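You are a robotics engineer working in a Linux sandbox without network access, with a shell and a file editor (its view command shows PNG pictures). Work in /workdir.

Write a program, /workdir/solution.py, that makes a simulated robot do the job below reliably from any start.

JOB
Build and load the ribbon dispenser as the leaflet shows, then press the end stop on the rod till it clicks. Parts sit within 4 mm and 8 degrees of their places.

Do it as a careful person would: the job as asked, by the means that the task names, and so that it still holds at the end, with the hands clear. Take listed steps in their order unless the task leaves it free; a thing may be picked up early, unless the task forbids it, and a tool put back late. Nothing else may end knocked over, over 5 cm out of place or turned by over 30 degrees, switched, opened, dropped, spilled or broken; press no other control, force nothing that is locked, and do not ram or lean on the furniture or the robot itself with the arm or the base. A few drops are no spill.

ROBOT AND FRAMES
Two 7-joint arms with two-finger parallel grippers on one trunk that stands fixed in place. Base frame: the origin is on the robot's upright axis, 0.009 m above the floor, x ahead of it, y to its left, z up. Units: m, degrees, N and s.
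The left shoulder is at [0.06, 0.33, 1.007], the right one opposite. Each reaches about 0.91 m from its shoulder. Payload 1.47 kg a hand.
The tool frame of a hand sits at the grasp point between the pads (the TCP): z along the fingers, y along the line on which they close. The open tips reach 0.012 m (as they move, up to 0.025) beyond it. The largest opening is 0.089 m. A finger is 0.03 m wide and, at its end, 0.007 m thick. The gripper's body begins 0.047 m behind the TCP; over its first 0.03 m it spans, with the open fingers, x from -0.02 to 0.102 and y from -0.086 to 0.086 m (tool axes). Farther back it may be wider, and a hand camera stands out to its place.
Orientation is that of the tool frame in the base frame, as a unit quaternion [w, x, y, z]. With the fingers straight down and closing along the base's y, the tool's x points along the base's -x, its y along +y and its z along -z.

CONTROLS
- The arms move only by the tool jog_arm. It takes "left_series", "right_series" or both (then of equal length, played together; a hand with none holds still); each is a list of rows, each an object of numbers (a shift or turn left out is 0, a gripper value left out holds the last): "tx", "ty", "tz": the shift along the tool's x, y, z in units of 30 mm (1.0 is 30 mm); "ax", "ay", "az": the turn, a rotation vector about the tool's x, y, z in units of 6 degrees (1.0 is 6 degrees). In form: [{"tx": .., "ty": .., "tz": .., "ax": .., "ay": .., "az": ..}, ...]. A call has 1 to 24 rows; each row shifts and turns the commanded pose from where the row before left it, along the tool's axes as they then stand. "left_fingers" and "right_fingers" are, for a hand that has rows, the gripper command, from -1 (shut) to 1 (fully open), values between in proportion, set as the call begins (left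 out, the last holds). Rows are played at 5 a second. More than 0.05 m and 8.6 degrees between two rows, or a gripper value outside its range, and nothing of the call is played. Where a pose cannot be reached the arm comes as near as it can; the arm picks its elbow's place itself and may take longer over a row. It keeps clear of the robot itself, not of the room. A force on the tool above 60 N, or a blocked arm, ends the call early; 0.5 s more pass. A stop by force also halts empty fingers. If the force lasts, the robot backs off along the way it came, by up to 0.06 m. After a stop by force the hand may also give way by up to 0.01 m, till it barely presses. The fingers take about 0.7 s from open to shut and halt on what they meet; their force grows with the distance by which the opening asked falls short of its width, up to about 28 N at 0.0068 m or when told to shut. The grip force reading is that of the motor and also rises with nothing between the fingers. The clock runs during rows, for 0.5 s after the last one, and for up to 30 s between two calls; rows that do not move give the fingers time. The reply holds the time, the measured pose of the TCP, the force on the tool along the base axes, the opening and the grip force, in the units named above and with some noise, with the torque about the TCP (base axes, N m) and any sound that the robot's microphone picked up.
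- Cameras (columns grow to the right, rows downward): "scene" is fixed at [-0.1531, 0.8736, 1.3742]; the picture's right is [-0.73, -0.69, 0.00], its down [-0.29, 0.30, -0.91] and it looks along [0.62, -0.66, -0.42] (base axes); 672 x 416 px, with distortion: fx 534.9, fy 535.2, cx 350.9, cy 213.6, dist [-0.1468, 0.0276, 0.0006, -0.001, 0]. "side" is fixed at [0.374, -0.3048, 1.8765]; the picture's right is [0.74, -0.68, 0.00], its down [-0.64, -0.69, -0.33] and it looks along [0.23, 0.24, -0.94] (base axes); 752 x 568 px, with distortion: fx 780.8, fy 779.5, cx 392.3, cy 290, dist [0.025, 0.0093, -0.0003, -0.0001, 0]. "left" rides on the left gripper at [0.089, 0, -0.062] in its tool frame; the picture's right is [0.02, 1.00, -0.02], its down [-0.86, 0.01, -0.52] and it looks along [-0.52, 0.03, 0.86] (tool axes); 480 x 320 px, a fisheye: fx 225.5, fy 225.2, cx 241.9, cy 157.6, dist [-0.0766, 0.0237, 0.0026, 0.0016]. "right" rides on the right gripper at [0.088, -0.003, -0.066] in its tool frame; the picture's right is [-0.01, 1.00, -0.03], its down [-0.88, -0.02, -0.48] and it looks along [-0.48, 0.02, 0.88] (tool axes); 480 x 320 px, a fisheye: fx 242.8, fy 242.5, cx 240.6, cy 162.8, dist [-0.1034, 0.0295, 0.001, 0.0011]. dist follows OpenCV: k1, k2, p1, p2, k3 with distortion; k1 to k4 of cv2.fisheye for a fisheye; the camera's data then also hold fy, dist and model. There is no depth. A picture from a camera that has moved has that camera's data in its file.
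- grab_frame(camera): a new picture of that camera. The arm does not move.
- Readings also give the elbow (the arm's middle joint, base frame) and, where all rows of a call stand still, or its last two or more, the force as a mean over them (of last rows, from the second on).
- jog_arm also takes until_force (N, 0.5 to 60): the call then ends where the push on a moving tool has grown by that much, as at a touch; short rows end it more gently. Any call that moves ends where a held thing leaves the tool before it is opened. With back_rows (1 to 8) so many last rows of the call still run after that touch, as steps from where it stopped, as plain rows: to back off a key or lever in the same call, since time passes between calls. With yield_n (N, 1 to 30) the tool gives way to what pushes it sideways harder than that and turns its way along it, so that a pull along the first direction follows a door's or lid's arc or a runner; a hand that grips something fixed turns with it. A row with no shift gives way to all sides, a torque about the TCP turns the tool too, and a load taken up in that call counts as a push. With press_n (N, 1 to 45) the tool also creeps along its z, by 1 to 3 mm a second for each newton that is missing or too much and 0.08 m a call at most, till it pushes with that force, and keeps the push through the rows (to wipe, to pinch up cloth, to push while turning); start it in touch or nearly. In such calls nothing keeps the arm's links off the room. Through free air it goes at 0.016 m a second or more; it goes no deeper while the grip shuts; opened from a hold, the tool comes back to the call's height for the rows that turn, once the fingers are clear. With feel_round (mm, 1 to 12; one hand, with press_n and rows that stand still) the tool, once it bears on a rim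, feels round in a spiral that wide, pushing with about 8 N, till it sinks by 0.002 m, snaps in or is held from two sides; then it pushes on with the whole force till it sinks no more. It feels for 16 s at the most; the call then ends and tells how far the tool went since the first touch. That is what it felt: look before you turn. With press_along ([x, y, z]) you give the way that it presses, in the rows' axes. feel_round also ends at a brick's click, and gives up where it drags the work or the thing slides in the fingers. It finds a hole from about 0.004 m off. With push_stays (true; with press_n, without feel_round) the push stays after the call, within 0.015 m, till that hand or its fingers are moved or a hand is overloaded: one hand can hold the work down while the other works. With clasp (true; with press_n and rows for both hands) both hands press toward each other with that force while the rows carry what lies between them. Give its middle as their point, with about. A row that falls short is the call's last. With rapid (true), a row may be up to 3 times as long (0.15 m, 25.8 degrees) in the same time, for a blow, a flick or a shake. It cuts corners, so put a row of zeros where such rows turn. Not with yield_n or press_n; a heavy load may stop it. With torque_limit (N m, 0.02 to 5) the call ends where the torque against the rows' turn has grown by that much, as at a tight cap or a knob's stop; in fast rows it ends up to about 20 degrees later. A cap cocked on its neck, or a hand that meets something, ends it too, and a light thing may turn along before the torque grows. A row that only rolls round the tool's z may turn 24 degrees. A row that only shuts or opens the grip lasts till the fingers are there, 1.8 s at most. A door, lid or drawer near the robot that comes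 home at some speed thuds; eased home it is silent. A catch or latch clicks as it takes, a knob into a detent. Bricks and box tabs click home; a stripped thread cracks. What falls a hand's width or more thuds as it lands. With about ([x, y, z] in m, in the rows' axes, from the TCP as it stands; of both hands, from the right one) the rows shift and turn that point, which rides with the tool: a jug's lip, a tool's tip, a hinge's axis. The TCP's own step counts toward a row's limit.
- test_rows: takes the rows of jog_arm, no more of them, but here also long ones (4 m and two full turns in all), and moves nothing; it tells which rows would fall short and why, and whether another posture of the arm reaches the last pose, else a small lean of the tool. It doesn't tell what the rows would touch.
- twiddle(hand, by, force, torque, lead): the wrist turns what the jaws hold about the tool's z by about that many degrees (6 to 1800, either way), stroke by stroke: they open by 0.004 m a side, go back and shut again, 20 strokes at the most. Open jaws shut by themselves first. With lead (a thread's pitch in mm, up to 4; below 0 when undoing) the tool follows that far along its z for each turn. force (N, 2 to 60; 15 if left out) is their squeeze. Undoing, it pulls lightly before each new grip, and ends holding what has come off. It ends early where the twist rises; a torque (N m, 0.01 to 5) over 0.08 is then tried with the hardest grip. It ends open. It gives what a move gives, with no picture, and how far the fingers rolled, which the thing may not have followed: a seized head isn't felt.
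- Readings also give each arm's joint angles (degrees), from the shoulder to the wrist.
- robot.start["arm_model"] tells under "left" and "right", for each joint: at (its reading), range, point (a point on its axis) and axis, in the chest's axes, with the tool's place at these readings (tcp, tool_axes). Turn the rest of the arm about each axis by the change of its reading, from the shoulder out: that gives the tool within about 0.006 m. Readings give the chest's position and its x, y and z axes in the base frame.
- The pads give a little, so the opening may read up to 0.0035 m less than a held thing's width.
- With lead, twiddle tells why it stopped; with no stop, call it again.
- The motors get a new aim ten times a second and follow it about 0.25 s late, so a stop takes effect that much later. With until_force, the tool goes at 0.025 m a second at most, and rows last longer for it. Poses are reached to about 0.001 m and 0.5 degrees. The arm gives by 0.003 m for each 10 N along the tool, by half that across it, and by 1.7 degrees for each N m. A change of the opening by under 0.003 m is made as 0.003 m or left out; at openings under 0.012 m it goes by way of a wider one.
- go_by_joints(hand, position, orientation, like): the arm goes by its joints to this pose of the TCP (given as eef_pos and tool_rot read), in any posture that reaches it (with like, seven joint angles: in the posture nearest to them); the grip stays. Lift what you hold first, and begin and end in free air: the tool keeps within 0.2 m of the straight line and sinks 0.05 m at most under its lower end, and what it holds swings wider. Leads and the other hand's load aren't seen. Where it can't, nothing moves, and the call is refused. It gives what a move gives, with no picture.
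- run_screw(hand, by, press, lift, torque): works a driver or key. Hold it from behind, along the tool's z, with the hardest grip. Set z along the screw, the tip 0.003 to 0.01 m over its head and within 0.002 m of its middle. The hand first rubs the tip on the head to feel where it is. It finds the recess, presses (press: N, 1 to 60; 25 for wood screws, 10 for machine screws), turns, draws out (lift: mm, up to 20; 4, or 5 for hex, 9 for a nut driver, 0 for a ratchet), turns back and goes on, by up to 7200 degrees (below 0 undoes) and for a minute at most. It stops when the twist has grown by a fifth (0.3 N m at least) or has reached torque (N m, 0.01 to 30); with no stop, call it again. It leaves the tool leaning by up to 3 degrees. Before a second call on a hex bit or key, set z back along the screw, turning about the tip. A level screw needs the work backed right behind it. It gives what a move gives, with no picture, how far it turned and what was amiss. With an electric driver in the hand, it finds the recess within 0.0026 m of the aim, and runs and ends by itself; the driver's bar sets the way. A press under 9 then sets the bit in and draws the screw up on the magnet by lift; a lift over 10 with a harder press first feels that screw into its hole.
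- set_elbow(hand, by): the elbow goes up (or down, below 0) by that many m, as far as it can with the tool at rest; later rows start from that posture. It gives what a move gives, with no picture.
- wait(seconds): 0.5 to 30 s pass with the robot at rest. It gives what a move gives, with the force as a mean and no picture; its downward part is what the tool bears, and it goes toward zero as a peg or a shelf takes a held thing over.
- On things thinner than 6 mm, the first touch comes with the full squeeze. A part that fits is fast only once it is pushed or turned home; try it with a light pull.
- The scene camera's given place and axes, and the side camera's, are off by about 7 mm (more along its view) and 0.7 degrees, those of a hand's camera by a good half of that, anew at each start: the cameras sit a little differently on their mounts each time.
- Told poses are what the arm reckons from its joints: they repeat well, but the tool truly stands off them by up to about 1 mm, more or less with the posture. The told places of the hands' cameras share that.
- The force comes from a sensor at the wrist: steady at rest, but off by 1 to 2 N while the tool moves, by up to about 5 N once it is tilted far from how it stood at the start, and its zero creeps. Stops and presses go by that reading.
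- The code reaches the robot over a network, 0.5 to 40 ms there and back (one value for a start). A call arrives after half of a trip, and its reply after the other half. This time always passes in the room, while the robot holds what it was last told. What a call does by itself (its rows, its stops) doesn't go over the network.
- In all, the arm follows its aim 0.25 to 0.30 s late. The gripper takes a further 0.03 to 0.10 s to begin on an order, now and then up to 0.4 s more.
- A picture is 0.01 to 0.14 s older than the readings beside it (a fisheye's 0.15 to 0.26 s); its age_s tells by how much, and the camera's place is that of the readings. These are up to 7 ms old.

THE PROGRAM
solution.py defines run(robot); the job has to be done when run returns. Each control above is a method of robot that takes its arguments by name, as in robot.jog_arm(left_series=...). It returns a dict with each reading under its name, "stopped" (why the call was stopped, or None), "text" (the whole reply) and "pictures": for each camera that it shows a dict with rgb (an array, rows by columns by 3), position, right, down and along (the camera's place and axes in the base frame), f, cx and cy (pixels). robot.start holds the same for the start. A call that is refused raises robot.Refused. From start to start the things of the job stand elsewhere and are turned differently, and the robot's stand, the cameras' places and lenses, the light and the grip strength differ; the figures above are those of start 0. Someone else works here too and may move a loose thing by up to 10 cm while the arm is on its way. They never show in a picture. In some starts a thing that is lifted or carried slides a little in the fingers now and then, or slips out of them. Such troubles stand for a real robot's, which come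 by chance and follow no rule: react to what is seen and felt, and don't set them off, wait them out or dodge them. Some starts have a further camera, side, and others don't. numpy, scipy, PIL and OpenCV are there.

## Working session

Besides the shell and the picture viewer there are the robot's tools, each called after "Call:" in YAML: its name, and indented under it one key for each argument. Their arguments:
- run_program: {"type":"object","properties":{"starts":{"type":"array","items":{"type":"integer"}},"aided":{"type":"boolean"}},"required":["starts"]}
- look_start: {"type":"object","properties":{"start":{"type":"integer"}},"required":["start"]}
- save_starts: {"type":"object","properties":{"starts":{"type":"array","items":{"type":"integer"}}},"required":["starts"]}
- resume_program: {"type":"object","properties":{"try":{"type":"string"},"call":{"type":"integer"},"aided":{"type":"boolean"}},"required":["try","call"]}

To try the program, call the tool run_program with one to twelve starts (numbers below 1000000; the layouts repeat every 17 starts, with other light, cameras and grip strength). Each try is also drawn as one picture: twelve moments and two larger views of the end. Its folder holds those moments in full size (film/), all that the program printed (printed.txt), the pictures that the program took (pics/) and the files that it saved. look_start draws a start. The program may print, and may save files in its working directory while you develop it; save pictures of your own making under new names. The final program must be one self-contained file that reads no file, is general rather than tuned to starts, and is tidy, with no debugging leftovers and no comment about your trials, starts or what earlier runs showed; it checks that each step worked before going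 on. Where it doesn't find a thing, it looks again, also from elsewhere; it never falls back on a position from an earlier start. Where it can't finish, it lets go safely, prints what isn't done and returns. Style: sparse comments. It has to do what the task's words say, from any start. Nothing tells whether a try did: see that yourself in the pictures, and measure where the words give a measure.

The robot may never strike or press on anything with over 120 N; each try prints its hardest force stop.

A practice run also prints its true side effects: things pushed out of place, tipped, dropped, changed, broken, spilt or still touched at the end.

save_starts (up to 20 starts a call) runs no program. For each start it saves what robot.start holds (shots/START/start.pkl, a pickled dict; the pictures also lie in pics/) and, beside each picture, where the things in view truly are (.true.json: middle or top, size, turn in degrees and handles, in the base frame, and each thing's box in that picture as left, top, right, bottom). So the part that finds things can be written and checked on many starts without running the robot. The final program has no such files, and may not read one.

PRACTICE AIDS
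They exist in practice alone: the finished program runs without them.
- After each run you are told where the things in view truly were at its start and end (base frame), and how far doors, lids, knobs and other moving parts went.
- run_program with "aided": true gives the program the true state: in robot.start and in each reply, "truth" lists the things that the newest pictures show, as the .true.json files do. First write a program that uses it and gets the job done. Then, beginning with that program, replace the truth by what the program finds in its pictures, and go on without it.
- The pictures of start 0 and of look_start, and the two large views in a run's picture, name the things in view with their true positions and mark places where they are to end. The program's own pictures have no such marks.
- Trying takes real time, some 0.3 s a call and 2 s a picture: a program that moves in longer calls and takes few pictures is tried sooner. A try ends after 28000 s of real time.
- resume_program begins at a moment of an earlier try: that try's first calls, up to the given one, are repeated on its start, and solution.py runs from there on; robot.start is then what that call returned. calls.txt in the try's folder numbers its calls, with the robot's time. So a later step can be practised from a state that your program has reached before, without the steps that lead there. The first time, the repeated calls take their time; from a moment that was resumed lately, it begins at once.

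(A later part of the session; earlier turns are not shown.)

```bash
cd /workdir; cat src/55_read.py src/60_arm.py src/70_plan.py
```

```text
def leaflet_frame(points, table):
    """Origin on the lower edge, x to the reader's right, y up the page, z toward the reader."""
    middle = np.percentile(points, (2, 98), axis=0).mean(0)
    normal = np.linalg.svd(points - points.mean(0), full_matrices=False)[2][2]
    normal *= -np.sign(normal[0])
    right = unit(np.cross(UP, normal))
    up = np.cross(normal, right)
    middle -= normal * (normal @ (middle - points.mean(0)))
    return frame(middle + up * (table - middle[2]) / up[2], np.c_[right, up, normal])


def name_hues(hues):
    _, columns = linear_sum_assignment(wrap(np.subtract.outer(hues, list(HUES.values()))) ** 2)
    return [list(HUES)[column] for column in columns]


def mean_hue(hues, weights):
    return np.angle((weights * np.exp(1j * np.radians(hues))).sum(-1), deg=True)


def read_order(page, shots):
    """The reels' colours from left to right, and whether the leaflet's drawings agree on them."""
    points = apply(page, grid(np.arange(0, 300, 1.5), span(330, 1.5), [0])[:, (1, 0, 2)])
    total, weights = 0.0, 1e-9
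    for shot in best_views(apply(page, (100, 100, 0)), shots):
        way = points - shot.pose[:3, 3]
        weight = (shot.sees(points) * (way @ page[:3, 2] * 300 / (way ** 2).sum(1)) ** 6).reshape(200, -1, 1)
        picture = sample(shot.rgb, shot.project(points).reshape(200, -1, 2)) / shot.camera.white
        total, weights = total + picture * weight, weights + weight
    mosaic = cv2.GaussianBlur((total / weights).astype(np.float32), (0, 0), 0.8, sigmaY=2)
    hue, saturation, _ = cv2.split(cv2.cvtColor(mosaic, cv2.COLOR_RGB2HSV))

    # The reels in the view from above, in the finished view and in the two loading steps.
    slots = np.arange(6)
    drawings = np.array([np.c_[(slots - 2.5) * 11.1, 0 * slots], np.c_[slots * 11.3 - 131, 21 - slots * 1.7],
                         np.c_[slots % 3 * 15.8 + slots // 3 * 100 - 120, 143 - slots % 3 * 4.2]]) / 1.5
    anchors = grid(np.arange(hue.shape[1]), np.arange(20, 80))
    spots = np.vstack([anchors[:, None] + drawings.reshape(-1, 2) * size for size in (0.94, 0.97, 1, 1.03, 1.06)])
    score = np.zeros(len(spots))
    for wanted in HUES.values():
        look = np.exp(-(wrap(hue - wanted) / (40 if 100 < wanted < 300 else 16)) ** 2) * np.minimum(saturation, 0.6)
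        seen = np.vstack([sample(look, some) for some in np.split(spots, 5)])
        score += seen.reshape(-1, 3, 6).sum(1).max(1)
    hues, strengths, _ = cv2.split(cv2.cvtColor(sample(mosaic, spots[np.argmax(score)].reshape(3, 6, 2)), cv2.COLOR_RGB2HSV))
    order = name_hues(mean_hue(hues.T, strengths.T))
    return order, sum(name_hues(row) == order for row in hues) >= 2


def contrast(body, shots, facing, dark, light, others):
    """By what share the points `dark` on a face are darker than `light`; None if it is not in view."""
    total = weights = 0.0
    points = body.outer(np.vstack([dark, light]))
    for shot in shots:
        way = body.inner(shot.pose[:3, 3]) - dark.mean(0)
        if unit(way) @ facing > 0.35 and norm(way) < 400 and shot.sees(points, others).mean() > 0.95:
            value = sample(shot.image, shot.project(points[None]))[0].mean(1)
            weight = (way @ facing / (way @ way)) ** 4
            total += weight * (1 - value[:len(dark)].mean() / value[len(dark):].mean())
            weights += weight
    return total / weights if weights else None


def label_contrast(base, face, shots, others):
    dark, light = (grid(along, [0], span(2, 1)) + face for along in (span(22, 1), (-31, -29, 29, 31)))
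    return contrast(base, shots, (0, np.sign(face[1]), 0), dark, light, others)


def hole_contrast(stop, face, shots, others):
    dark, light = (np.c_[np.zeros(24), arc(radius)] + face for radius in (1.5, 7))
    return contrast(stop, shots, np.sign(face), dark, light, others)


# ---------------------------------------------------------------- arms

OPEN = 89.0
UPPER_ARM, FOREARM, WRIST = np.array([(53.0, 0, 293), (-78, 0, 342.5), (-76, 0, 247)])
LENS = shift(89, 0, -63) @ turn('y', -30) @ turn('z', 90)
HAND_BALLS = np.array([(0, 0, 0, 28), (0, 0, -45, 45), (85, 0, -78, 38), (10, 35, -95, 48), (10, -35, -95, 48),
                       (0, 0, -160, 55), (0, 0, -240, 62)], float)


def hand(yaw, tilt=0.0, roll=0.0):
    """Fingers down and the camera on the side of `yaw`, toward which the fingers tilt."""
    return turn('z', yaw) @ turn('x', roll) @ turn('y', -tilt) @ turn('x', 180)


def turns(axis, angles):
    return Rotation.from_rotvec(np.outer(angles, np.eye(3)['xyz'.index(axis)])).as_matrix()


class Link:
    """The robot's controls and its latest readings."""

    def __init__(self, robot):
        self.robot, self.reply, self.sounds, self.page = robot, robot.start, [], None
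        self.arms = self.left, self.right = Arm(self, 'left', 1), Arm(self, 'right', -1)
        self.left.other, self.right.other = self.right, self.left

    def call(self, control, **arguments):
        try:
            self.reply = getattr(self.robot, control)(**arguments)
        except self.robot.Refused as refusal:
            raise Trouble(f'{control} was refused: {refusal}') from refusal
        if self.reply.get('heard'):
            self.sounds.append(str(self.reply['heard']))
        return self.reply['stopped']

    def off_page(self, points):
        """How far points are from the leaflet."""
        if self.page is None:
            return np.full(len(points), np.inf)
        x, y, z = apply(inv(self.page), points).T
        return np.max([abs(x) - 270, y - 330, z], axis=0)

    def follow(self, paths, opening=None, **options):
        """Lead hands along lists of poses; returns why they stopped early, if they did."""
        for start in range(0, len(next(iter(paths.values()))), 24):
            legs = {arm: [arm.aim, *path[start:start + 24]] for arm, path in paths.items()}
            for arm, leg in legs.items():
                rows = [six_of(inv(a) @ b) / (30, 30, 30, 6, 6, 6) for a, b in zip(leg, leg[1:])]
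                options[arm.name + '_series'] = [dict(zip('tx ty tz ax ay az'.split(), row.tolist())) for row in rows]
                if opening is not None:
                    options[arm.name + '_fingers'] = float(np.clip(2 * opening / OPEN - 1, -1, 1))
            stopped = self.call('jog_arm', **options)
            for arm, leg in legs.items():
                arm.aim = arm.halted_at(leg[0], leg[-1]) if stopped else leg[-1]
            if stopped:
                return stopped
        return None


class Arm:
    def __init__(self, link, name, side):
        self.link, self.name, self.side = link, name, side
        self.shoulder = np.array([60.0, 330 * side, 1007])
        self.home = shift(500, 470 * side, 980) @ hand(0, 30)
        self.camera, self.aim = Camera(), self.pose
        self.other = self.held = self.hold = self.width = None

    def read(self, key):
        return np.asarray(self.link.reply[f'{self.name}_{key}'], float)

    @property
    def pose(self):
        return frame(self.read('eef_pos') * 1000, Rotation.from_quat(np.roll(self.read('tool_rot'), -1)).as_matrix())

    @property
    def opening(self):
        return float(self.read('gripper_width')) * 1000

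    def split(self, pose):
        """The hand's yaw, unwrapped about the way the arm points, and what remains of its turn."""
        axes = pose[:3, :3] * (1, -1, -1)
        ahead = heading(apply(pose, (0, 0, -150)) - self.shoulder)
        yaw = ahead + wrap(heading((axes[0, 0] + axes[1, 1], axes[1, 0] - axes[0, 1])) - ahead)
        return yaw, six_of(frame(axes=axes) @ turn('z', -yaw))

    def solve(self, pose):
        """Joint angles with the elbow up, their strain, and the places of wrist and elbow; or None."""
        q7 = np.radians(span(165, 3.0))
        palm = pose[:3, :3] @ turns('z', -q7 - np.pi)
        wrist = pose[:3, 3] - palm @ WRIST - self.shoulder
        upper, fore = norm(UPPER_ARM), norm(FOREARM)
        stretch = ((wrist ** 2).sum(1) - upper ** 2 - fore ** 2) / (2 * upper * fore)
        if stretch.min() > 0.97:
            return None
        q4 = np.arccos(np.clip(stretch, -1, 1)) + np.arctan2(*UPPER_ARM[::2]) - np.arctan2(*FOREARM[::2])
        bent, seen = turns('y', -q4) @ UPPER_ARM + FOREARM, np.einsum('nji,nj->ni', palm, wrist)
        sine = -seen[:, 1] / bent[:, 0]
        q5 = np.arcsin(np.clip(sine, -1, 1))
        q6 = np.arctan2(np.cos(q5) * bent[:, 0], bent[:, 2]) - np.arctan2(seen[:, 0], seen[:, 2])
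        top = palm @ turns('y', -q6) @ turns('z', -q5) @ turns('y', -q4)
        q1, q3 = np.arctan2(top[:, 1, 2], top[:, 0, 2]), np.arctan2(top[:, 2, 1], -top[:, 2, 0])
        joints = wrap(np.degrees(np.c_[q1, np.arccos(top[:, 2, 2].clip(-1, 1)), q3, q4, q5, q6, q7]))
        joints[:, ::2] *= -self.side
        flipped = abs(joints[:, 2]) > 100
        joints[flipped, :3] = wrap(joints[flipped, :3] * (1, -1, 1) + (180, 0, 180))
        strain = (top[:, 2, 1] ** 2 + 0.3 * q5 ** 2 + 5 * np.maximum(stretch - 0.6, 0) ** 2
                  + 3 * np.maximum(abs(q7) - 2.3, 0) ** 2)
        strain[(stretch > 0.97) | (abs(sine) > 0.97) | (joints[:, 5] < -85) | (abs(joints[:, 1]) > 90)] = np.inf
        k = np.argmin(strain)
        if np.isinf(strain[k]):
            return None
        return joints[k], strain[k], self.shoulder + wrist[k], self.shoulder + top[k] @ UPPER_ARM

    def strain(self, *poses):
        total = 0.0
        for pose in poses:
            solution = self.solve(pose)
            if solution is None or (self.link.off_page(apply(pose, HAND_BALLS[:, :3])) < HAND_BALLS[:, 3]).any():
                return np.inf
            total += solution[1]
        return total

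    def balls(self, pose):
        balls = np.c_[apply(pose, HAND_BALLS[:, :3]), HAND_BALLS[:, 3]]
        solution = self.solve(pose)
        return balls if solution is None else np.r_[balls, np.c_[np.linspace(*solution[2:], 5), np.full(5, 70)]]

    def gap(self, pose, other_pose):
        mine, theirs = self.balls(pose)[:, None], self.other.balls(other_pose)
        return (norm(mine[..., :3] - theirs[:, :3], axis=2) - mine[..., 3] - theirs[:, 3]).min()

    def path(self, start, goal, step=40.0, pivot=(0, 0, 0)):
        """Poses that take the hand's point `pivot` straight to its goal."""
        (yaw0, lean0), (yaw1, lean1) = self.split(start), self.split(goal)
        a, b = apply(start, pivot), apply(goal, pivot)
        angle = abs(yaw1 - yaw0) + norm(lean1 - lean0)
        count = 1 + int(max((norm(b - a) + np.radians(angle) * norm(pivot)) / step, angle / 8))
        return [frame(a + (b - a) * t) @ motion(lean0 + (lean1 - lean0) * t) @ turn('z', yaw0 + (yaw1 - yaw0) * t)
                @ turn('x', 180) @ frame(np.negative(pivot)) for t in np.arange(1, count + 1) / count]

    def halted_at(self, start, goal):
        way = unit(goal[:3, 3] - start[:3, 3])
        on_line = frame(start[:3, 3] + way * (way @ (self.pose - start)[:3, 3]), goal)
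        return on_line if self.is_at(on_line) else self.pose

    def is_at(self, pose, within=3.0):
        error = six_of(inv(pose) @ self.pose)
        return norm(error[:3]) < within and norm(error[3:]) < within / 2

    def move(self, goal, step=40.0, pivot=(0, 0, 0), rest=0, **options):
        return self.link.follow({self: self.path(self.aim, goal, step, pivot) + [goal] * rest}, **options)

    def settle(self, goal):
        """Move through free air and take out what the joints' friction leaves over."""
        self.move(goal, 20, rest=1)
        for _ in range(2):
            if norm((self.pose - goal)[:3, 3]) > 0.5 and self.is_at(goal):
                self.move(frame(0.8 * (goal - self.pose)[:3, 3]) @ self.aim, rest=1)

    def swing(self, goal):
        """Go by the joints into an easy posture, or in a straight line where that is refused."""
        solution, quaternion = self.solve(goal), np.roll(Rotation.from_matrix(goal[:3, :3]).as_quat(), 1)
        posture = {'like': solution[0].tolist()} if solution else {}
        try:
            self.link.call('go_by_joints', hand=self.name, position=(goal[:3, 3] / 1000).tolist(),
                           orientation=quaternion.tolist(), **posture)
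        except Trouble:
            log('swing refused', self.name, goal[:3, 3])  #D
            self.move(goal)
        self.aim = goal if self.is_at(goal) else self.pose

    def raised(self, pose, height):
        """The pose at that height or above, drawn in toward the shoulder as far as the reach demands."""
        pose = shift(z=max(0.0, height - pose[2, 3])) @ pose
        inward = unit((self.shoulder - pose[:3, 3]) * (1, 1, 0))
        return next((frame(inward * k) @ pose for k in range(0, 100, 15) if self.solve(frame(inward * k) @ pose)), pose)

    def fingers(self, opening, rest=3):
        self.link.follow({self: [self.aim] * rest}, opening)
        return self.opening

    def snap(self):
        self.link.call('wait', seconds=0.6)
        picture = self.link.robot.grab_frame(camera=self.name)['pictures'][self.name]
        return Shot(picture, self.camera, [Body(gripper_shape(round(arm.opening)), arm.pose) for arm in self.link.arms])

    def viewpoint(self, target, bearing, slant, distance, floor, other_poses=()):
        """A pose from which the camera looks toward `bearing`, `slant` off the vertical, at the target."""
        choices = []
        for swerve, lean, back in itertools.product(span(60, 15), span(30, 10), (0, 30, 60, 100)):
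            way = hand(bearing + swerve, slant + lean)[:3, 2]
            right, down, along = (way @ STANCES[:, :3, :3] @ LENS[:3, :3]).T
            origins = target - way * (distance + back) - STANCES[:, :3, :3] @ LENS[:3, 3]
            cost = ((swerve / 30) ** 2 + (lean / 14) ** 2 + back / 40 + (right / 0.5) ** 2 + ((down + 0.1) / 0.25) ** 2
                    + (wrap(STANCE_ANGLES[:, 0] - heading(target - self.shoulder)) / 110) ** 2
                    + (STANCE_ANGLES[:, 2] / 45) ** 2)
            fit = np.flatnonzero((along > 0.8) & (abs(down + 0.12) < 0.3) & (origins[:, 2] > floor))
            choices += [(cost[k], origins[k], k) for k in fit[np.argsort(cost[fit])[:40]]]
        best, least = None, np.inf
        for cost, origin, k in sorted(choices, key=lambda choice: choice[0]):
            if cost + 0.2 > least:
                break
            pose = frame(origin, STANCES[k])
            cost += self.strain(pose)
            if cost < least and all(self.gap(pose, other) > 25 for other in other_poses):
                best, least = pose, cost
        return best


STANCE_ANGLES = grid(span(135, 15), np.arange(0, 81, 10), span(30, 15))
STANCES = np.array([hand(*angles) for angles in STANCE_ANGLES])


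# ---------------------------------------------------------------- choosing grips and places

Grip = collections.namedtuple('Grip', 'cost pose width opening')
Plan = collections.namedtuple('Plan', 'cost arm grip pick goal')
NO_PLAN = Plan(np.inf, None, None, None, None)
LIFT = 70.0
SPINS = [turn('x', angle) for angle in range(0, 360, 10)]
HOUSING = grid(np.arange(62, 103, 10), span(24, 12), (-48, -65))


def grip_at(cost, tip, attitude, width, margin):
    """A grip in the part's axes, given by the place of the fingers' ends."""
    return Grip(cost, frame(tip, attitude) @ shift(z=-tip_reach(width)), width, min(width + margin, OPEN))


def fitting_grips(part):
    """Grips with which a part can be brought to its place."""
    size, grips = part.scale, []
    for way, tilt in itertools.product((1, -1), range(0, 51, 10)):
        lean = np.radians(tilt)
        if part.shape is BASE:
            grips += [grip_at((x / 35) ** 2 + (tilt / 50) ** 2, (x, 0, 10 + tilt / 8), hand(90 - 90 * way, tilt), 71 * size, 30)
                      for x in span(40, 20) if tilt < 50]
        elif part.shape is DIVIDER:
            grips.append(grip_at((tilt / 50 - 0.5) ** 2, (0, way * tilt / 8, -3), hand(90 * way, tilt), 5.8, 7))
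        elif part.shape is REEL:
            corner = tilt / 3 - 15, REEL_RADIUS * size - 15 - tilt / 20
            tip = 0, way * (corner[0] + 15 * np.cos(lean)), corner[1] + 15 * np.sin(lean)
            grips.append(grip_at((tilt / 60) ** 2, tip, hand(90 * way, tilt), 17.5 * size, 13))
        elif tilt < (40 if (way < 0) == (part.shape is ROD) else 10):
            along = KNOB_START * size + 16.5 if part.shape is ROD else -6
            grips.append(grip_at((tilt / 40) ** 2, (along, 0, -6 if part.shape is ROD else -4),
                                 hand(90 - 90 * way, tilt), 21 * size, 12))
    return grips


def spots(x, y, z):
    return grid(*(np.linspace(*ends, 9) if isinstance(ends, tuple) else [ends] for ends in (x, y, z)))


# Ways to pinch a part: the hand's axes, the width, where the pads can bear and how much of that they need.
PINCHES = {
    DIVIDER: [(hand(90), 5.8, spots(0, (-26, 26), (-25, 12)), 0.16), (hand(0), 58.6, spots((-3, 3), 0, (-26, 4)), 0.3),
              (hand(0, 0, 90), 41.5, spots((-3, 3), (-18, 18), -6.4), 0.3)],
    REEL: [(hand(90), 17.5, spots(0, (-15, 15), (11, 24)), 0.8), (hand(0), 51.6, spots((-8, 8), 0, (-6, 6)), 0.7)],
    STOP: [(hand(90), 22, spots(0, (-6, 6), (-5, 5)), 0.9), (hand(0), 21, spots((-9, 9), 0, (-4, 4)), 0.7)],
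    ROD: [(hand(0), 21, spots((97, 115), 0, (-4, 4)), 0.7), (hand(0), 7.2, spots((10, 35), 0, (-2, 2)), 1.2)]}


def moving_grips(part):
    """Grips with which a part can be put down somewhere else."""
    grips = []
    for (axes, width, bearing, need), angle, flip in itertools.product(PINCHES[part.shape], range(0, 360, 10), (0, 180)):
        attitude = axes @ turn('y', angle) @ turn('z', flip)
        if part.shape is not DIVIDER and attitude[2, 2] > (0.4 if abs(axes[0, 0]) > 0.5 else -0.8):
            continue
        x, y, z = apply(inv(attitude), bearing * part.scale).T
        for aside, depth in grid(span(10, 10), z.min() + np.arange(3, 19, 1.5)):
            share = ((abs(x - x.mean() - aside) < 15) & (z < depth)).mean()
            if share > need / 2:
                tip = apply(attitude, (x.mean() + aside, y[0], depth))
                grips.append(grip_at((need / share) ** 2 / 2, tip, attitude, width * part.scale, 8 + width / 10))
    return grips


def is_handy(pose, roll):
    return pose[2, 2] < -0.25 and pose[2, 0] > -0.45 and abs(pose[2, 1]) < np.sin(np.radians(roll))


def way_out(pose):
    """The steepest way up that runs along the pads."""
    return unit(UP - pose[:3, 1] * pose[2, 1])


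def cheapest(options, price, limit):
    """The least of cost + price(item) below the limit over (cost, item) pairs, pricing as few as possible."""
    best = None
    for cost, item in sorted(options, key=lambda option: option[0]):
        if cost >= limit:
            break
        cost += price(item)
        if cost < limit:
            limit, best = cost, item
    return limit, best


class Planner:
    def __init__(self, link, scene):
        self.link, self.scene, self.misses = link, scene, []

    def price(self, arm, pose, part, *openings):
        """How strained the arm and how cramped the hand is at a pose."""
        points = apply(pose, np.vstack([HOUSING, *(gripper_shape(round(opening)).edges[:, :3] for opening in openings)]))
        points = points[points[:, 2] < points[:, 2].min() + 70]
        gaps = self.scene.gaps(np.vstack([points + way_out(pose) * rise for rise in (0, 12, 28)]), part)
        return (np.maximum(3 - gaps, 0) ** 2).sum() / 8 + arm.strain(pose, shift(z=LIFT) @ pose) / 2

    def best_pick(self, arm, part, grip, limit):
        """The jaws straighten a part that they meet a little askew, which can gain reach or room."""
        options = []
        askew = grid(span(8, 8), span(12, 4)) if grip.width < 19 and grip.cost < 0.7 and part.shape is not ROD else [(0, 0)]
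        for spin in SPINS[::3 if part.has_fallen else 1] if part.shape in (REEL, ROD, STOP) else SPINS[:1]:
            pose = part.pose @ spin @ grip.pose
            if is_handy(pose, 50):
                tip = apply(pose, (0, 0, 18))
                missed = sum(2 * np.exp(-(norm(six_of(inv(miss) @ pose)) / 20) ** 2) for miss in self.misses)
                options += [((yaw / 8) ** 2 + (roll / 7) ** 2 + 4 * pose[2, 1] ** 2 + 1 + pose[2, 2] + missed,
                             frame(tip, turn('z', yaw) @ pose @ turn('x', roll)) @ shift(z=-18)) for yaw, roll in askew]
        return cheapest(options, lambda pose: self.price(arm, pose, part, grip.opening, grip.width), limit)

    def best_goal(self, arm, part, grip, pick, goals, limit):
        def price(goal):
            pose = goal @ grip.pose
            haul = ((arm.split(pose)[0] - arm.split(pick)[0]) / 300) ** 2 + norm(pick[:3, 3] - arm.home[:3, 3]) / 1000
            if abs(goal[2, 3] - self.scene.seat(0)[2, 3]) > 0.01:
                return haul + self.price(arm, pose, part, grip.opening, grip.width)
            return haul + arm.strain(pose, shift(z=LIFT) @ goal @ shift(230 * (part.shape is ROD)) @ grip.pose) / 2

        options = [(cost + 4 * pose[2, 1] ** 2, goal) for cost, goal in goals if is_handy(pose := goal @ grip.pose, 25)]
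        return cheapest(options, price, limit)

    def plan(self, part, goals, grips, arms=None, limit=20.0):
        best, least = NO_PLAN, min((cost for cost, _ in goals), default=np.inf)
        for grip, arm in itertools.product(sorted(grips, key=lambda grip: grip.cost), arms or self.link.arms):
            budget = min(limit, best.cost) - grip.cost
            if budget < least + 0.2:
                break
            cheapest_goal = min((cost for cost, goal in goals if is_handy(goal @ grip.pose, 25)), default=np.inf)
            cost, pick = self.best_pick(arm, part, grip, budget - cheapest_goal - 0.2)
            if pick is not None:
                more, goal = self.best_goal(arm, part, grip, pick, goals, budget - cost)
                if goal is not None:
                    best = Plan(grip.cost + cost + more, arm, grip, pick, goal)
        return best

    def fitting(self, part, seat, arms):
        """A plan that takes the part straight to its seat."""
        likenesses = [turn('x', spin) for spin in span(20, 10)] if part.shape in (ROD, STOP) else [np.eye(4), turn('z', 180)]
        return self.plan(part, [(0, seat @ likeness) for likeness in likenesses], fitting_grips(part), arms)

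    def work_strain(self, base_pose):
        """How awkward the assembly is with the base at this pose."""
        (left, right), seat = self.link.arms, functools.partial(self.scene.seat, base_pose=base_pose)
        tasks = [(arm, seat(along), [hand(90, tilt) for tilt in (15, 40)])
                 for arm, along in ((right, -62), (left, 78), (right, 140), (left, -140))]
        tasks += [(arm, seat(along), [turn('x', -20) @ hand(90 - 90 * arm.side, tilt) for tilt in (0, 30)])
                  for arm, along in ((left, -120), (right, 120), (right, 335))]
        return sum(min(arm.strain(shift(z=60) @ place @ attitude) for attitude in attitudes)
                   for arm, place, attitudes in tasks)

    def base_places(self):
        """Free places for the base, label to the front, that both arms work at with ease."""
        scene, places = self.scene, []
        rim = grid(span(100, 20), (-36, 0, 36), [3]) * scene.scale
        for x, y, yaw in grid(np.arange(480, 740, 20), scene.base.centre[1] + span(200, 20), span(45, 15)):
            pose = shift(x, y, scene.table) @ turn('z', yaw - 90)
            points = apply(pose, rim)
            room = scene.room(points).min()
            if room > 15 and (gap := scene.clearance(points, scene.base)) > 8:
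                cost = 20 / room + 8 / min(gap, 40) + norm((pose - scene.base.pose)[:3, 3]) / 500 + (yaw / 90) ** 2
                places.append((cost + self.work_strain(pose), pose))
        return sorted((place for place in places if np.isfinite(place[0])), key=lambda place: place[0])

    def free_spots(self, part):
        """Spots on the table that suit both arms and lie off the rod's line, the best first."""
        scene = self.scene
        points = grid(np.arange(450, 760, 10), span(450, 10), [scene.table + 3])
        gap = np.min([body.distance(points) for body in scene.bodies if body is not part], 0)
        off_line = abs(scene.base.inner(points)[:, 1])
        room = np.min([scene.room(points), gap, scene.base.distance(points) - 20, off_line + 10], 0)
        reach = np.max([norm((points - arm.shoulder)[:, :2], axis=1) for arm in self.link.arms], 0)
        return points[np.argsort(np.maximum(reach, 650) + np.maximum(55 - room, 0) ** 2 / 6 - room / 10)] - UP * 3

    def stages(self, part, onward=lambda pose: 0.0):
        """Poses in which the part rests on the bare table, each with the cost of going on from there."""
        scene, stages = self.scene, []
        attitudes = [(None, np.eye(4))]
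        if part.shape is DIVIDER:
            attitudes += [(2.5, turn(axis, angle)) for axis in 'xy' for angle in (-90, 90)] + [(5, turn('x', 180))]
        elif part.has_fallen:
            attitudes.append((2.5, turn('y', -90 * np.sign(part.axis[2]))))
        for spot in self.free_spots(part)[:400:8]:
            for (cost, attitude), yaw in itertools.product(attitudes, range(0, 360, 30)):
                pose = frame(spot - UP * apply(attitude, part.shape.corners * part.scale)[:, 2].min(), turn('z', yaw) @ attitude)
                skin = part.at(pose).outer(part.shape.skin)
                if min(scene.clearance(skin, part), scene.room(skin).min()) > 8:
                    stages.append((cost or onward(pose), pose))
            if stages:
                break
        return stages

    def relay(self, part, seat, arms, limit=20.0):
        """A plan that puts the part on the table, from where it is easy to take to its seat."""
        def onward(pose):
            before, part.pose = part.pose, pose
            cost, part.pose = self.fitting(part, seat, arms).cost, before
            return cost

        return self.plan(part, self.stages(part, onward), moving_grips(part), limit=limit)

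    def next_move(self, part, seat, arms):
        direct = self.fitting(part, seat, arms)
        relay = self.relay(part, seat, arms, min(20, direct.cost - 1.5)) if direct.cost > 4 else NO_PLAN
        return direct if relay is NO_PLAN else relay
```

```bash
cd /workdir; cat src/80_hands.py
```

```text
# ---------------------------------------------------------------- looking and handling

TRACK = {BASE: (5, 5, 0.5, 0, 0, 3), DIVIDER: (2, 2, 0.5, 0.5, 0.5, 3), REEL: (3, 3, 0.7, 0, 1, 6),
         ROD: (4, 2, 0.7, 0, 0.3, 1), STOP: (4, 6, 0.7, 0, 1, 10)}
SLIP = {DIVIDER: (0.3, 5, 5, 10, 0.3, 0.3), REEL: (0.5, 5, 5, 0, 1, 1), ROD: (3, 2, 5, 0, 3, 1), STOP: (4, 1, 3, 0, 5, 2)}


class Hands:
    """Moves the arms about the scene, keeps the scene up to date, and takes and sets down parts."""

    def __init__(self, link):
        self.link, self.scene, self.planner = link, None, None

    def travel(self, arm, goal, opening=OPEN):
        """Take an empty hand to a pose, over the top of everything."""
        table = self.scene.table
        near = norm((goal - arm.aim)[:3, 3]) < 130 and norm(six_of(inv(goal) @ arm.aim)[3:]) < 20
        start, end = (arm.raised(pose, table + (100 if near else 160)) for pose in (arm.aim, goal))
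        self.make_room(arm, [*arm.path(start, end, 100), goal])
        if start[2, 3] > arm.aim[2, 3]:
            arm.move(shift(z=min(LIFT, (start - arm.aim)[2, 3])) @ arm.aim)
        if near:
            arm.move(end, opening=opening)
        else:
            if not arm.is_at(start):
                arm.move(start)
            arm.swing(end)
        arm.move(goal, opening=opening)
        self.confirm(arm, goal)

    def confirm(self, arm, goal):
        for _ in range(2):
            if not arm.is_at(goal):
                log('  off goal', arm.name, six_of(inv(goal) @ arm.pose), self.link.reply['stopped'])  #D
                arm.aim = arm.pose
                arm.move(goal, 25)
        if not arm.is_at(goal):
            arm.aim = arm.pose
            raise Trouble(f'the {arm.name} hand did not get to its pose')

    def go_home(self, arm):
        if not arm.is_at(arm.home):
            if self.scene:
                arm.move(arm.raised(arm.aim, self.scene.table + 160))
            arm.swing(arm.home)

    def make_room(self, arm, poses):
        if arm.other.held is None and min(arm.gap(pose, arm.other.aim) for pose in poses) < 15:
            self.go_home(arm.other)

    def look(self, arm, target, bearing, slant, distance, later=()):
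        """A list with a picture of the target, empty if no such view can be had."""
        pose = arm.viewpoint(target, bearing, slant, distance, self.scene.table + 100,
                             [arm.other.aim, *later] if arm.other.held else later)
        if pose is None:
            log('  no view', arm.name, target)  #D
            return []
        if not arm.is_at(pose):
            with contextlib.suppress(Trouble):
                self.travel(arm, pose)
        return [arm.snap()]

    def nearest_arm(self, point):
        return min((arm for arm in self.link.arms if arm.held is None), key=lambda arm: norm(point - arm.shoulder))

    def look_round(self, point, distance, arm=None):
        arm = arm or self.nearest_arm(point)
        ahead = heading(point - arm.shoulder)
        views = (-65, 28), (0, 15), (65, 28)
        return sum((self.look(arm, point, ahead + bearing, slant, distance) for bearing, slant in views), [])

    def look_over(self):
        """Pictures of the whole table, taken from high above it."""
        shots, arms = [], [arm for arm in self.link.arms if arm.held is None]
        for arm in sorted(arms, key=lambda arm: -arm.side * arm.aim[1, 3]):
            self.go_home(arm)
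        for arm in arms:
            for x, y, bearing, slant, distance in ((680, 0, -50, 25, 370), (660, 150, 40, 15, 350), (730, 230, 0, 40, 430),
                                                   (660, 330, -60, 15, 350), (660, 480, 40, 15, 350)):
                target = np.array([x, y * arm.side, 720])
                pose = arm.viewpoint(target, bearing * arm.side, slant, distance, 930, [arm.other.aim])
                if pose is not None:
                    arm.swing(pose)
                    shots.append(arm.snap())
            self.go_home(arm)
        return shots

    def track(self, body, shots, enough=GOOD):
        """Update a body that is about where it was; False if it is not there."""
        others = self.scene.hiding(body.shape)
        match = fit(body, (1, 2, 2, 3, 1, 1) if body.has_fallen else TRACK[body.shape], shots, others)
        if body.shape is BASE and match.rating < SURE:
            others = [other for other in others if other is not body]
            match = best_of([match] + [fit(body.at(body.pose @ shift(x, y) @ turn('z', yaw)), TRACK[BASE], shots, others)
                                       for x, y, yaw in grid(span(9, 9), span(9, 9), span(5, 5))])
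        log('  track', body.name, round(match.rating, 2), match.centre - body.centre, 'true err', true_err(match))  #D
        if match.rating > enough:
            self.scene.update(body, match.pose)
        return match.rating > enough

    def find_again(self, body):
        """Look for a thing around its last place, then all over the table."""
        scene, body.lost, body.way_known = self.scene, True, False
        last = np.r_[body.centre[:2], scene.table + 20]
        places = [last, None, last]
        for _ in range(6):
            if not places:
                break
            around = places.pop(0)
            shots = self.look_over() if around is None else self.look_round(around, 250 if places else 210)
            match = self.review(body, shots, around)
            close = around is not None and norm((match.centre - around)[:2]) < 70
            if close and match.rating > (SURE if places else GOOD):
                scene.update(body, match.pose @ turn('z', 180 * (body is scene.base and match.axis @ body.axis < 0)))
                body.lost = False
                log('  found', round(match.rating, 2), body.centre, body.axis, true_err(body))  #D
                return
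            if match.rating > 0.8 * GOOD:
                spot = np.r_[match.centre[:2], last[2]]
                places = places[:-1] + [spot] if close else [spot, *places]
        raise Trouble(f'the {body.name} was not found')

    def review(self, body, shots, around):
        """The best match for a lost thing; its neighbours are brought up to date on the way."""
        scene, layers = self.scene, Layers(shots, around)
        lost = [other for other in scene.bodies if other.lost or other in scene.with_load(body)]
        near = [other for other in (scene.base, *scene.parts) if around is not None and norm(other.centre - around) < 120
                and other not in (*lost, *scene.fitted, *(arm.held for arm in self.link.arms))]
        shifted = [other for other in near if not self.track(other, shots) and other is not scene.base]
        for other in list(shifted):
            match = scene.search(other.name, layers, lost + shifted)
            log('  shifted', other.name, round(match.rating, 2), match.centre - other.centre, match.axis)  #D
            if match.rating > SURE:
                other.pose, other.way_known = match.pose, False
                shifted.remove(other)
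        match = scene.search(body.name, layers, lost + shifted)
        log('  review', body.name, [(round(m.rating, 2), m.centre, m.axis[2].round(1)) for m in scene.last[:3]])  #D
        return match

    def take(self, part, make_plan):
        """Look at the part from just above, grip it and lift it; returns the plan followed."""
        for _ in range(4):
            plan, planned = make_plan(), part.pose
            if plan is NO_PLAN:
                self.find_again(part)
                raise Trouble(f'no way was found to take the {part.name}')
            arm, grip = plan.arm, plan.grip
            log(' take', part.name, arm.name, round(plan.cost, 2), 'w', round(grip.width), 'yaw', round(arm.split(plan.pick)[0]), round(arm.split(plan.goal @ grip.pose)[0]), 'tilt roll', np.degrees(np.arcsin(plan.pick[2, :2])), plan.goal[:3, 3])  #D
            self.travel(arm, arm.raised(plan.pick, part.centre[2] + (140 if part.shape in (BASE, ROD) else 90)))
            if not self.track(part, [arm.snap()]):
                self.find_again(part)
            if norm((part.pose - planned)[:3, 3]) < 4 and part.axis @ planned[:3, 0] > 0.98:
                break
        else:
            raise Trouble(f'the {part.name} was not seen clearly')
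        pick = self.follow_part(part, planned) @ plan.pick
        up, top = way_out(pick), part.outer(part.shape.corners)[:, 2].max()
        rise = min(LIFT, top + 12 - apply(pick, [(-15, 0, 25), (15, 0, 25)])[:, 2].min())
        arm.move(shift(z=LIFT - rise) @ frame(up * rise) @ pick, opening=grip.opening, rest=3)
        arm.settle(frame(up * rise) @ pick)
        arm.move(frame(-up * rise) @ arm.aim, 5, until_force=4)
        log('  down', six_of(inv(pick) @ arm.pose), bool(self.link.reply['stopped']))  #D
        self.planner.misses.append(pick)
        if not arm.is_at(pick, 5):
            arm.move(frame(up * rise) @ pick, 10)
            self.find_again(part)
            raise Trouble(f'the fingers met something beside the {part.name}')
        arm.fingers(0, rest=4)
        hold, found = inv(grip.pose), inv(arm.pose) @ part.pose
        hold[(0, 2), 3] = found[(0, 2), 3]
        arm.held, arm.hold, arm.width = part, hold, grip.width
        log('  gripped', round(arm.opening, 1), round(grip.width, 1))  #D
        self.check_grip(arm)
        self.planner.misses.pop()
        if not self.scene.is_threaded(part):
            self.check_grip(arm, arm.move(frame(up * 25) @ arm.aim, 8))
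        return plan

    @staticmethod
    def follow_part(part, planned):
        """The motion from where a part was thought to be to where it is, leaving out a round part's spin."""
        if part.shape in (BASE, DIVIDER):
            return part.pose @ inv(planned)
        return motion(np.r_[part.centre, np.degrees(np.cross(planned[:3, 0], part.axis))]) @ frame(-planned[:3, 3])

    def check_grip(self, arm, stopped=None):
        self.scene.update(arm.held, arm.pose @ arm.hold)
        if abs(arm.opening - arm.width) > 3:
            log('  LOST', arm.held.name, arm.opening, arm.held.centre, self.link.sounds)  #D
            raise Trouble(f'the {arm.held.name} is not in the fingers')
        if stopped:
            raise Trouble(f'the hand was stopped: {stopped}')

    def carry(self, arm, goal, above):
        """Bring the held part over its goal, no higher than what lies on the way demands."""
        part, scene, pivot = arm.held, self.scene, arm.hold[:3, 3]
        end, skin = goal @ inv(arm.hold), apply(arm.hold, part.shape.skin * part.scale)
        outline = np.vstack([skin, HOUSING, gripper_shape(round(arm.width)).skin])
        routes = []
        for height, first in itertools.product((30, 45, 68, 80, 100), (0, 0.5, 1)):
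            a, b = (shift(z=max(least, scene.table + height - apply(pose, skin)[:, 2].min())) @ pose
                    for pose, least in ((arm.aim, 0), (end, above)))
            across = apply(b, pivot) - apply(a, pivot)
            stations = a, frame(across * first) @ a, frame(across * (first - 1)) @ b, b
            way = [pose for leg in zip(stations, stations[1:]) for pose in arm.path(*leg, 22, pivot)]
            points = np.vstack([apply(pose, outline) for pose in way])
            gap = min(scene.clearance(points, part), self.link.off_page(points).min() - 3)
            routes.append((max(9 - gap, 0) + 10 * sum(arm.solve(pose) is None for pose in way[::2]), a, b, way))
            if routes[-1][0] == 0:
                break
        fault, a, b, way = min(routes, key=lambda route: route[0])
        if fault: log('  route', fault)  #D
        self.make_room(arm, [*way[::2], end])
        self.check_grip(arm, self.link.follow({arm: arm.path(arm.aim, a, 20) + way}))
        self.confirm(arm, b)
        self.check_grip(arm)

    def guide(self, arm, pose, step=10.0, **options):
        """Move the held part to a pose; True if a force stopped it."""
        stopped = arm.move(pose @ inv(arm.hold), step, arm.hold[:3, 3], **options)
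        self.check_grip(arm)
        return bool(stopped)

    def release(self, arm, margin=8.0):
        if arm.held:
            self.scene.update(arm.held, arm.pose @ arm.hold)
        arm.held = None
        arm.fingers(arm.opening + margin)
        arm.move(frame(way_out(arm.aim) * 45) @ arm.aim, 12)

    def set_down(self, arm, goal):
        part = arm.held
        self.carry(arm, goal, 20)
        self.guide(arm, shift(z=20) @ goal)
        self.guide(arm, shift(z=-4) @ goal, 2, until_force=3)
        log('  set down', part.centre - goal[:3, 3])  #D
        self.release(arm, 12)
        self.scene.update(part, goal)
        self.check(arm, part)

    def check(self, arm, part):
        """Look at a part that was just let go."""
        base = self.scene.base
        self.travel(arm, arm.raised(arm.aim, self.scene.table + 140))
        shots = [arm.snap()]
        for body in (base, part) if part in self.scene.fitted else [part]:
            if not self.track(body, shots):
                self.find_again(body)

    def watch(self, arm, target, views, later=()):
        """Measure the base, and the part in the fingers, with both cameras; returns the pictures."""
        scene, part, base = self.scene, arm.held, self.scene.base
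        shots = []
        for bearing, slant, distance in views:
            shots += self.look(arm.other, target, heading(base.axis) + 90 - bearing * arm.other.side, slant, distance,
                               [pose @ inv(arm.hold) for pose in later])
        shots.append(arm.snap())
        self.check_grip(arm)
        if not self.track(base, shots):
            self.find_again(base)
            return []
        match = fit(part, SLIP[part.shape], shots, scene.bodies)
        if match.rating < SURE:
            turned = [arm.pose @ shift(x, 0, 18 + z) @ turn('y', angle) @ shift(z=-18) @ arm.hold
                      for x, z, angle in grid(span(7, 7), (0, 7), span(30, 15 if part.shape is not ROD else 5))]
            others = [body for body in scene.bodies if body is not part]
            slipped = best_of([fit(part.at(pose), SLIP[part.shape], shots, others) for pose in turned])
            match = slipped if slipped.rating > match.rating + 0.06 else match
        before, expected, part.pose = base.pose, part.pose, match.pose
        play = {shot.play: np.repeat((0.5, 0.05) if shot.camera is arm.camera else (1.2, 0.15), 3) for shot in shots}
        adjust({base: TRACK[BASE], part: SLIP[part.shape], **play}, shots, scene.bodies)
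        after, base.pose = base.pose, before
        scene.update(base, after)
        part.pose = self.follow_part(part, expected) @ expected
        log('  watch', round(match.rating, 2), 'in hand', six_of(inv(expected) @ part.pose), 'base', true_err(base), 'part', true_err(part))  #D
        arm.hold = inv(arm.pose) @ part.pose
        return shots

    def let_go(self):
        """Put down what the hands hold, on the bare table if possible, and raise them."""
        for arm in self.link.arms:
            arm.aim = arm.aim if arm.is_at(arm.aim) else arm.pose
        for arm in sorted(self.link.arms, key=lambda arm: arm.held is not None):
            part = arm.held
            if part and arm.opening > 3 and self.scene.gaps(part.outer(part.shape.skin), part).min() > 4:
                arm.width = arm.opening
                grip = Grip(0, inv(arm.hold), arm.width, min(arm.width + 12, OPEN))
                _, goal = self.planner.best_goal(arm, part, grip, arm.aim, self.planner.stages(part), 20)
                if goal is not None:
                    with contextlib.suppress(Trouble):
                        self.set_down(arm, goal)
            if arm.held:
                part.lost = True
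                if arm.opening > 3:
                    arm.move(shift(z=-120) @ arm.aim, 5, until_force=3)
            if arm.held or self.scene and arm.aim[2, 3] < self.scene.table + 90:
                self.release(arm)
```

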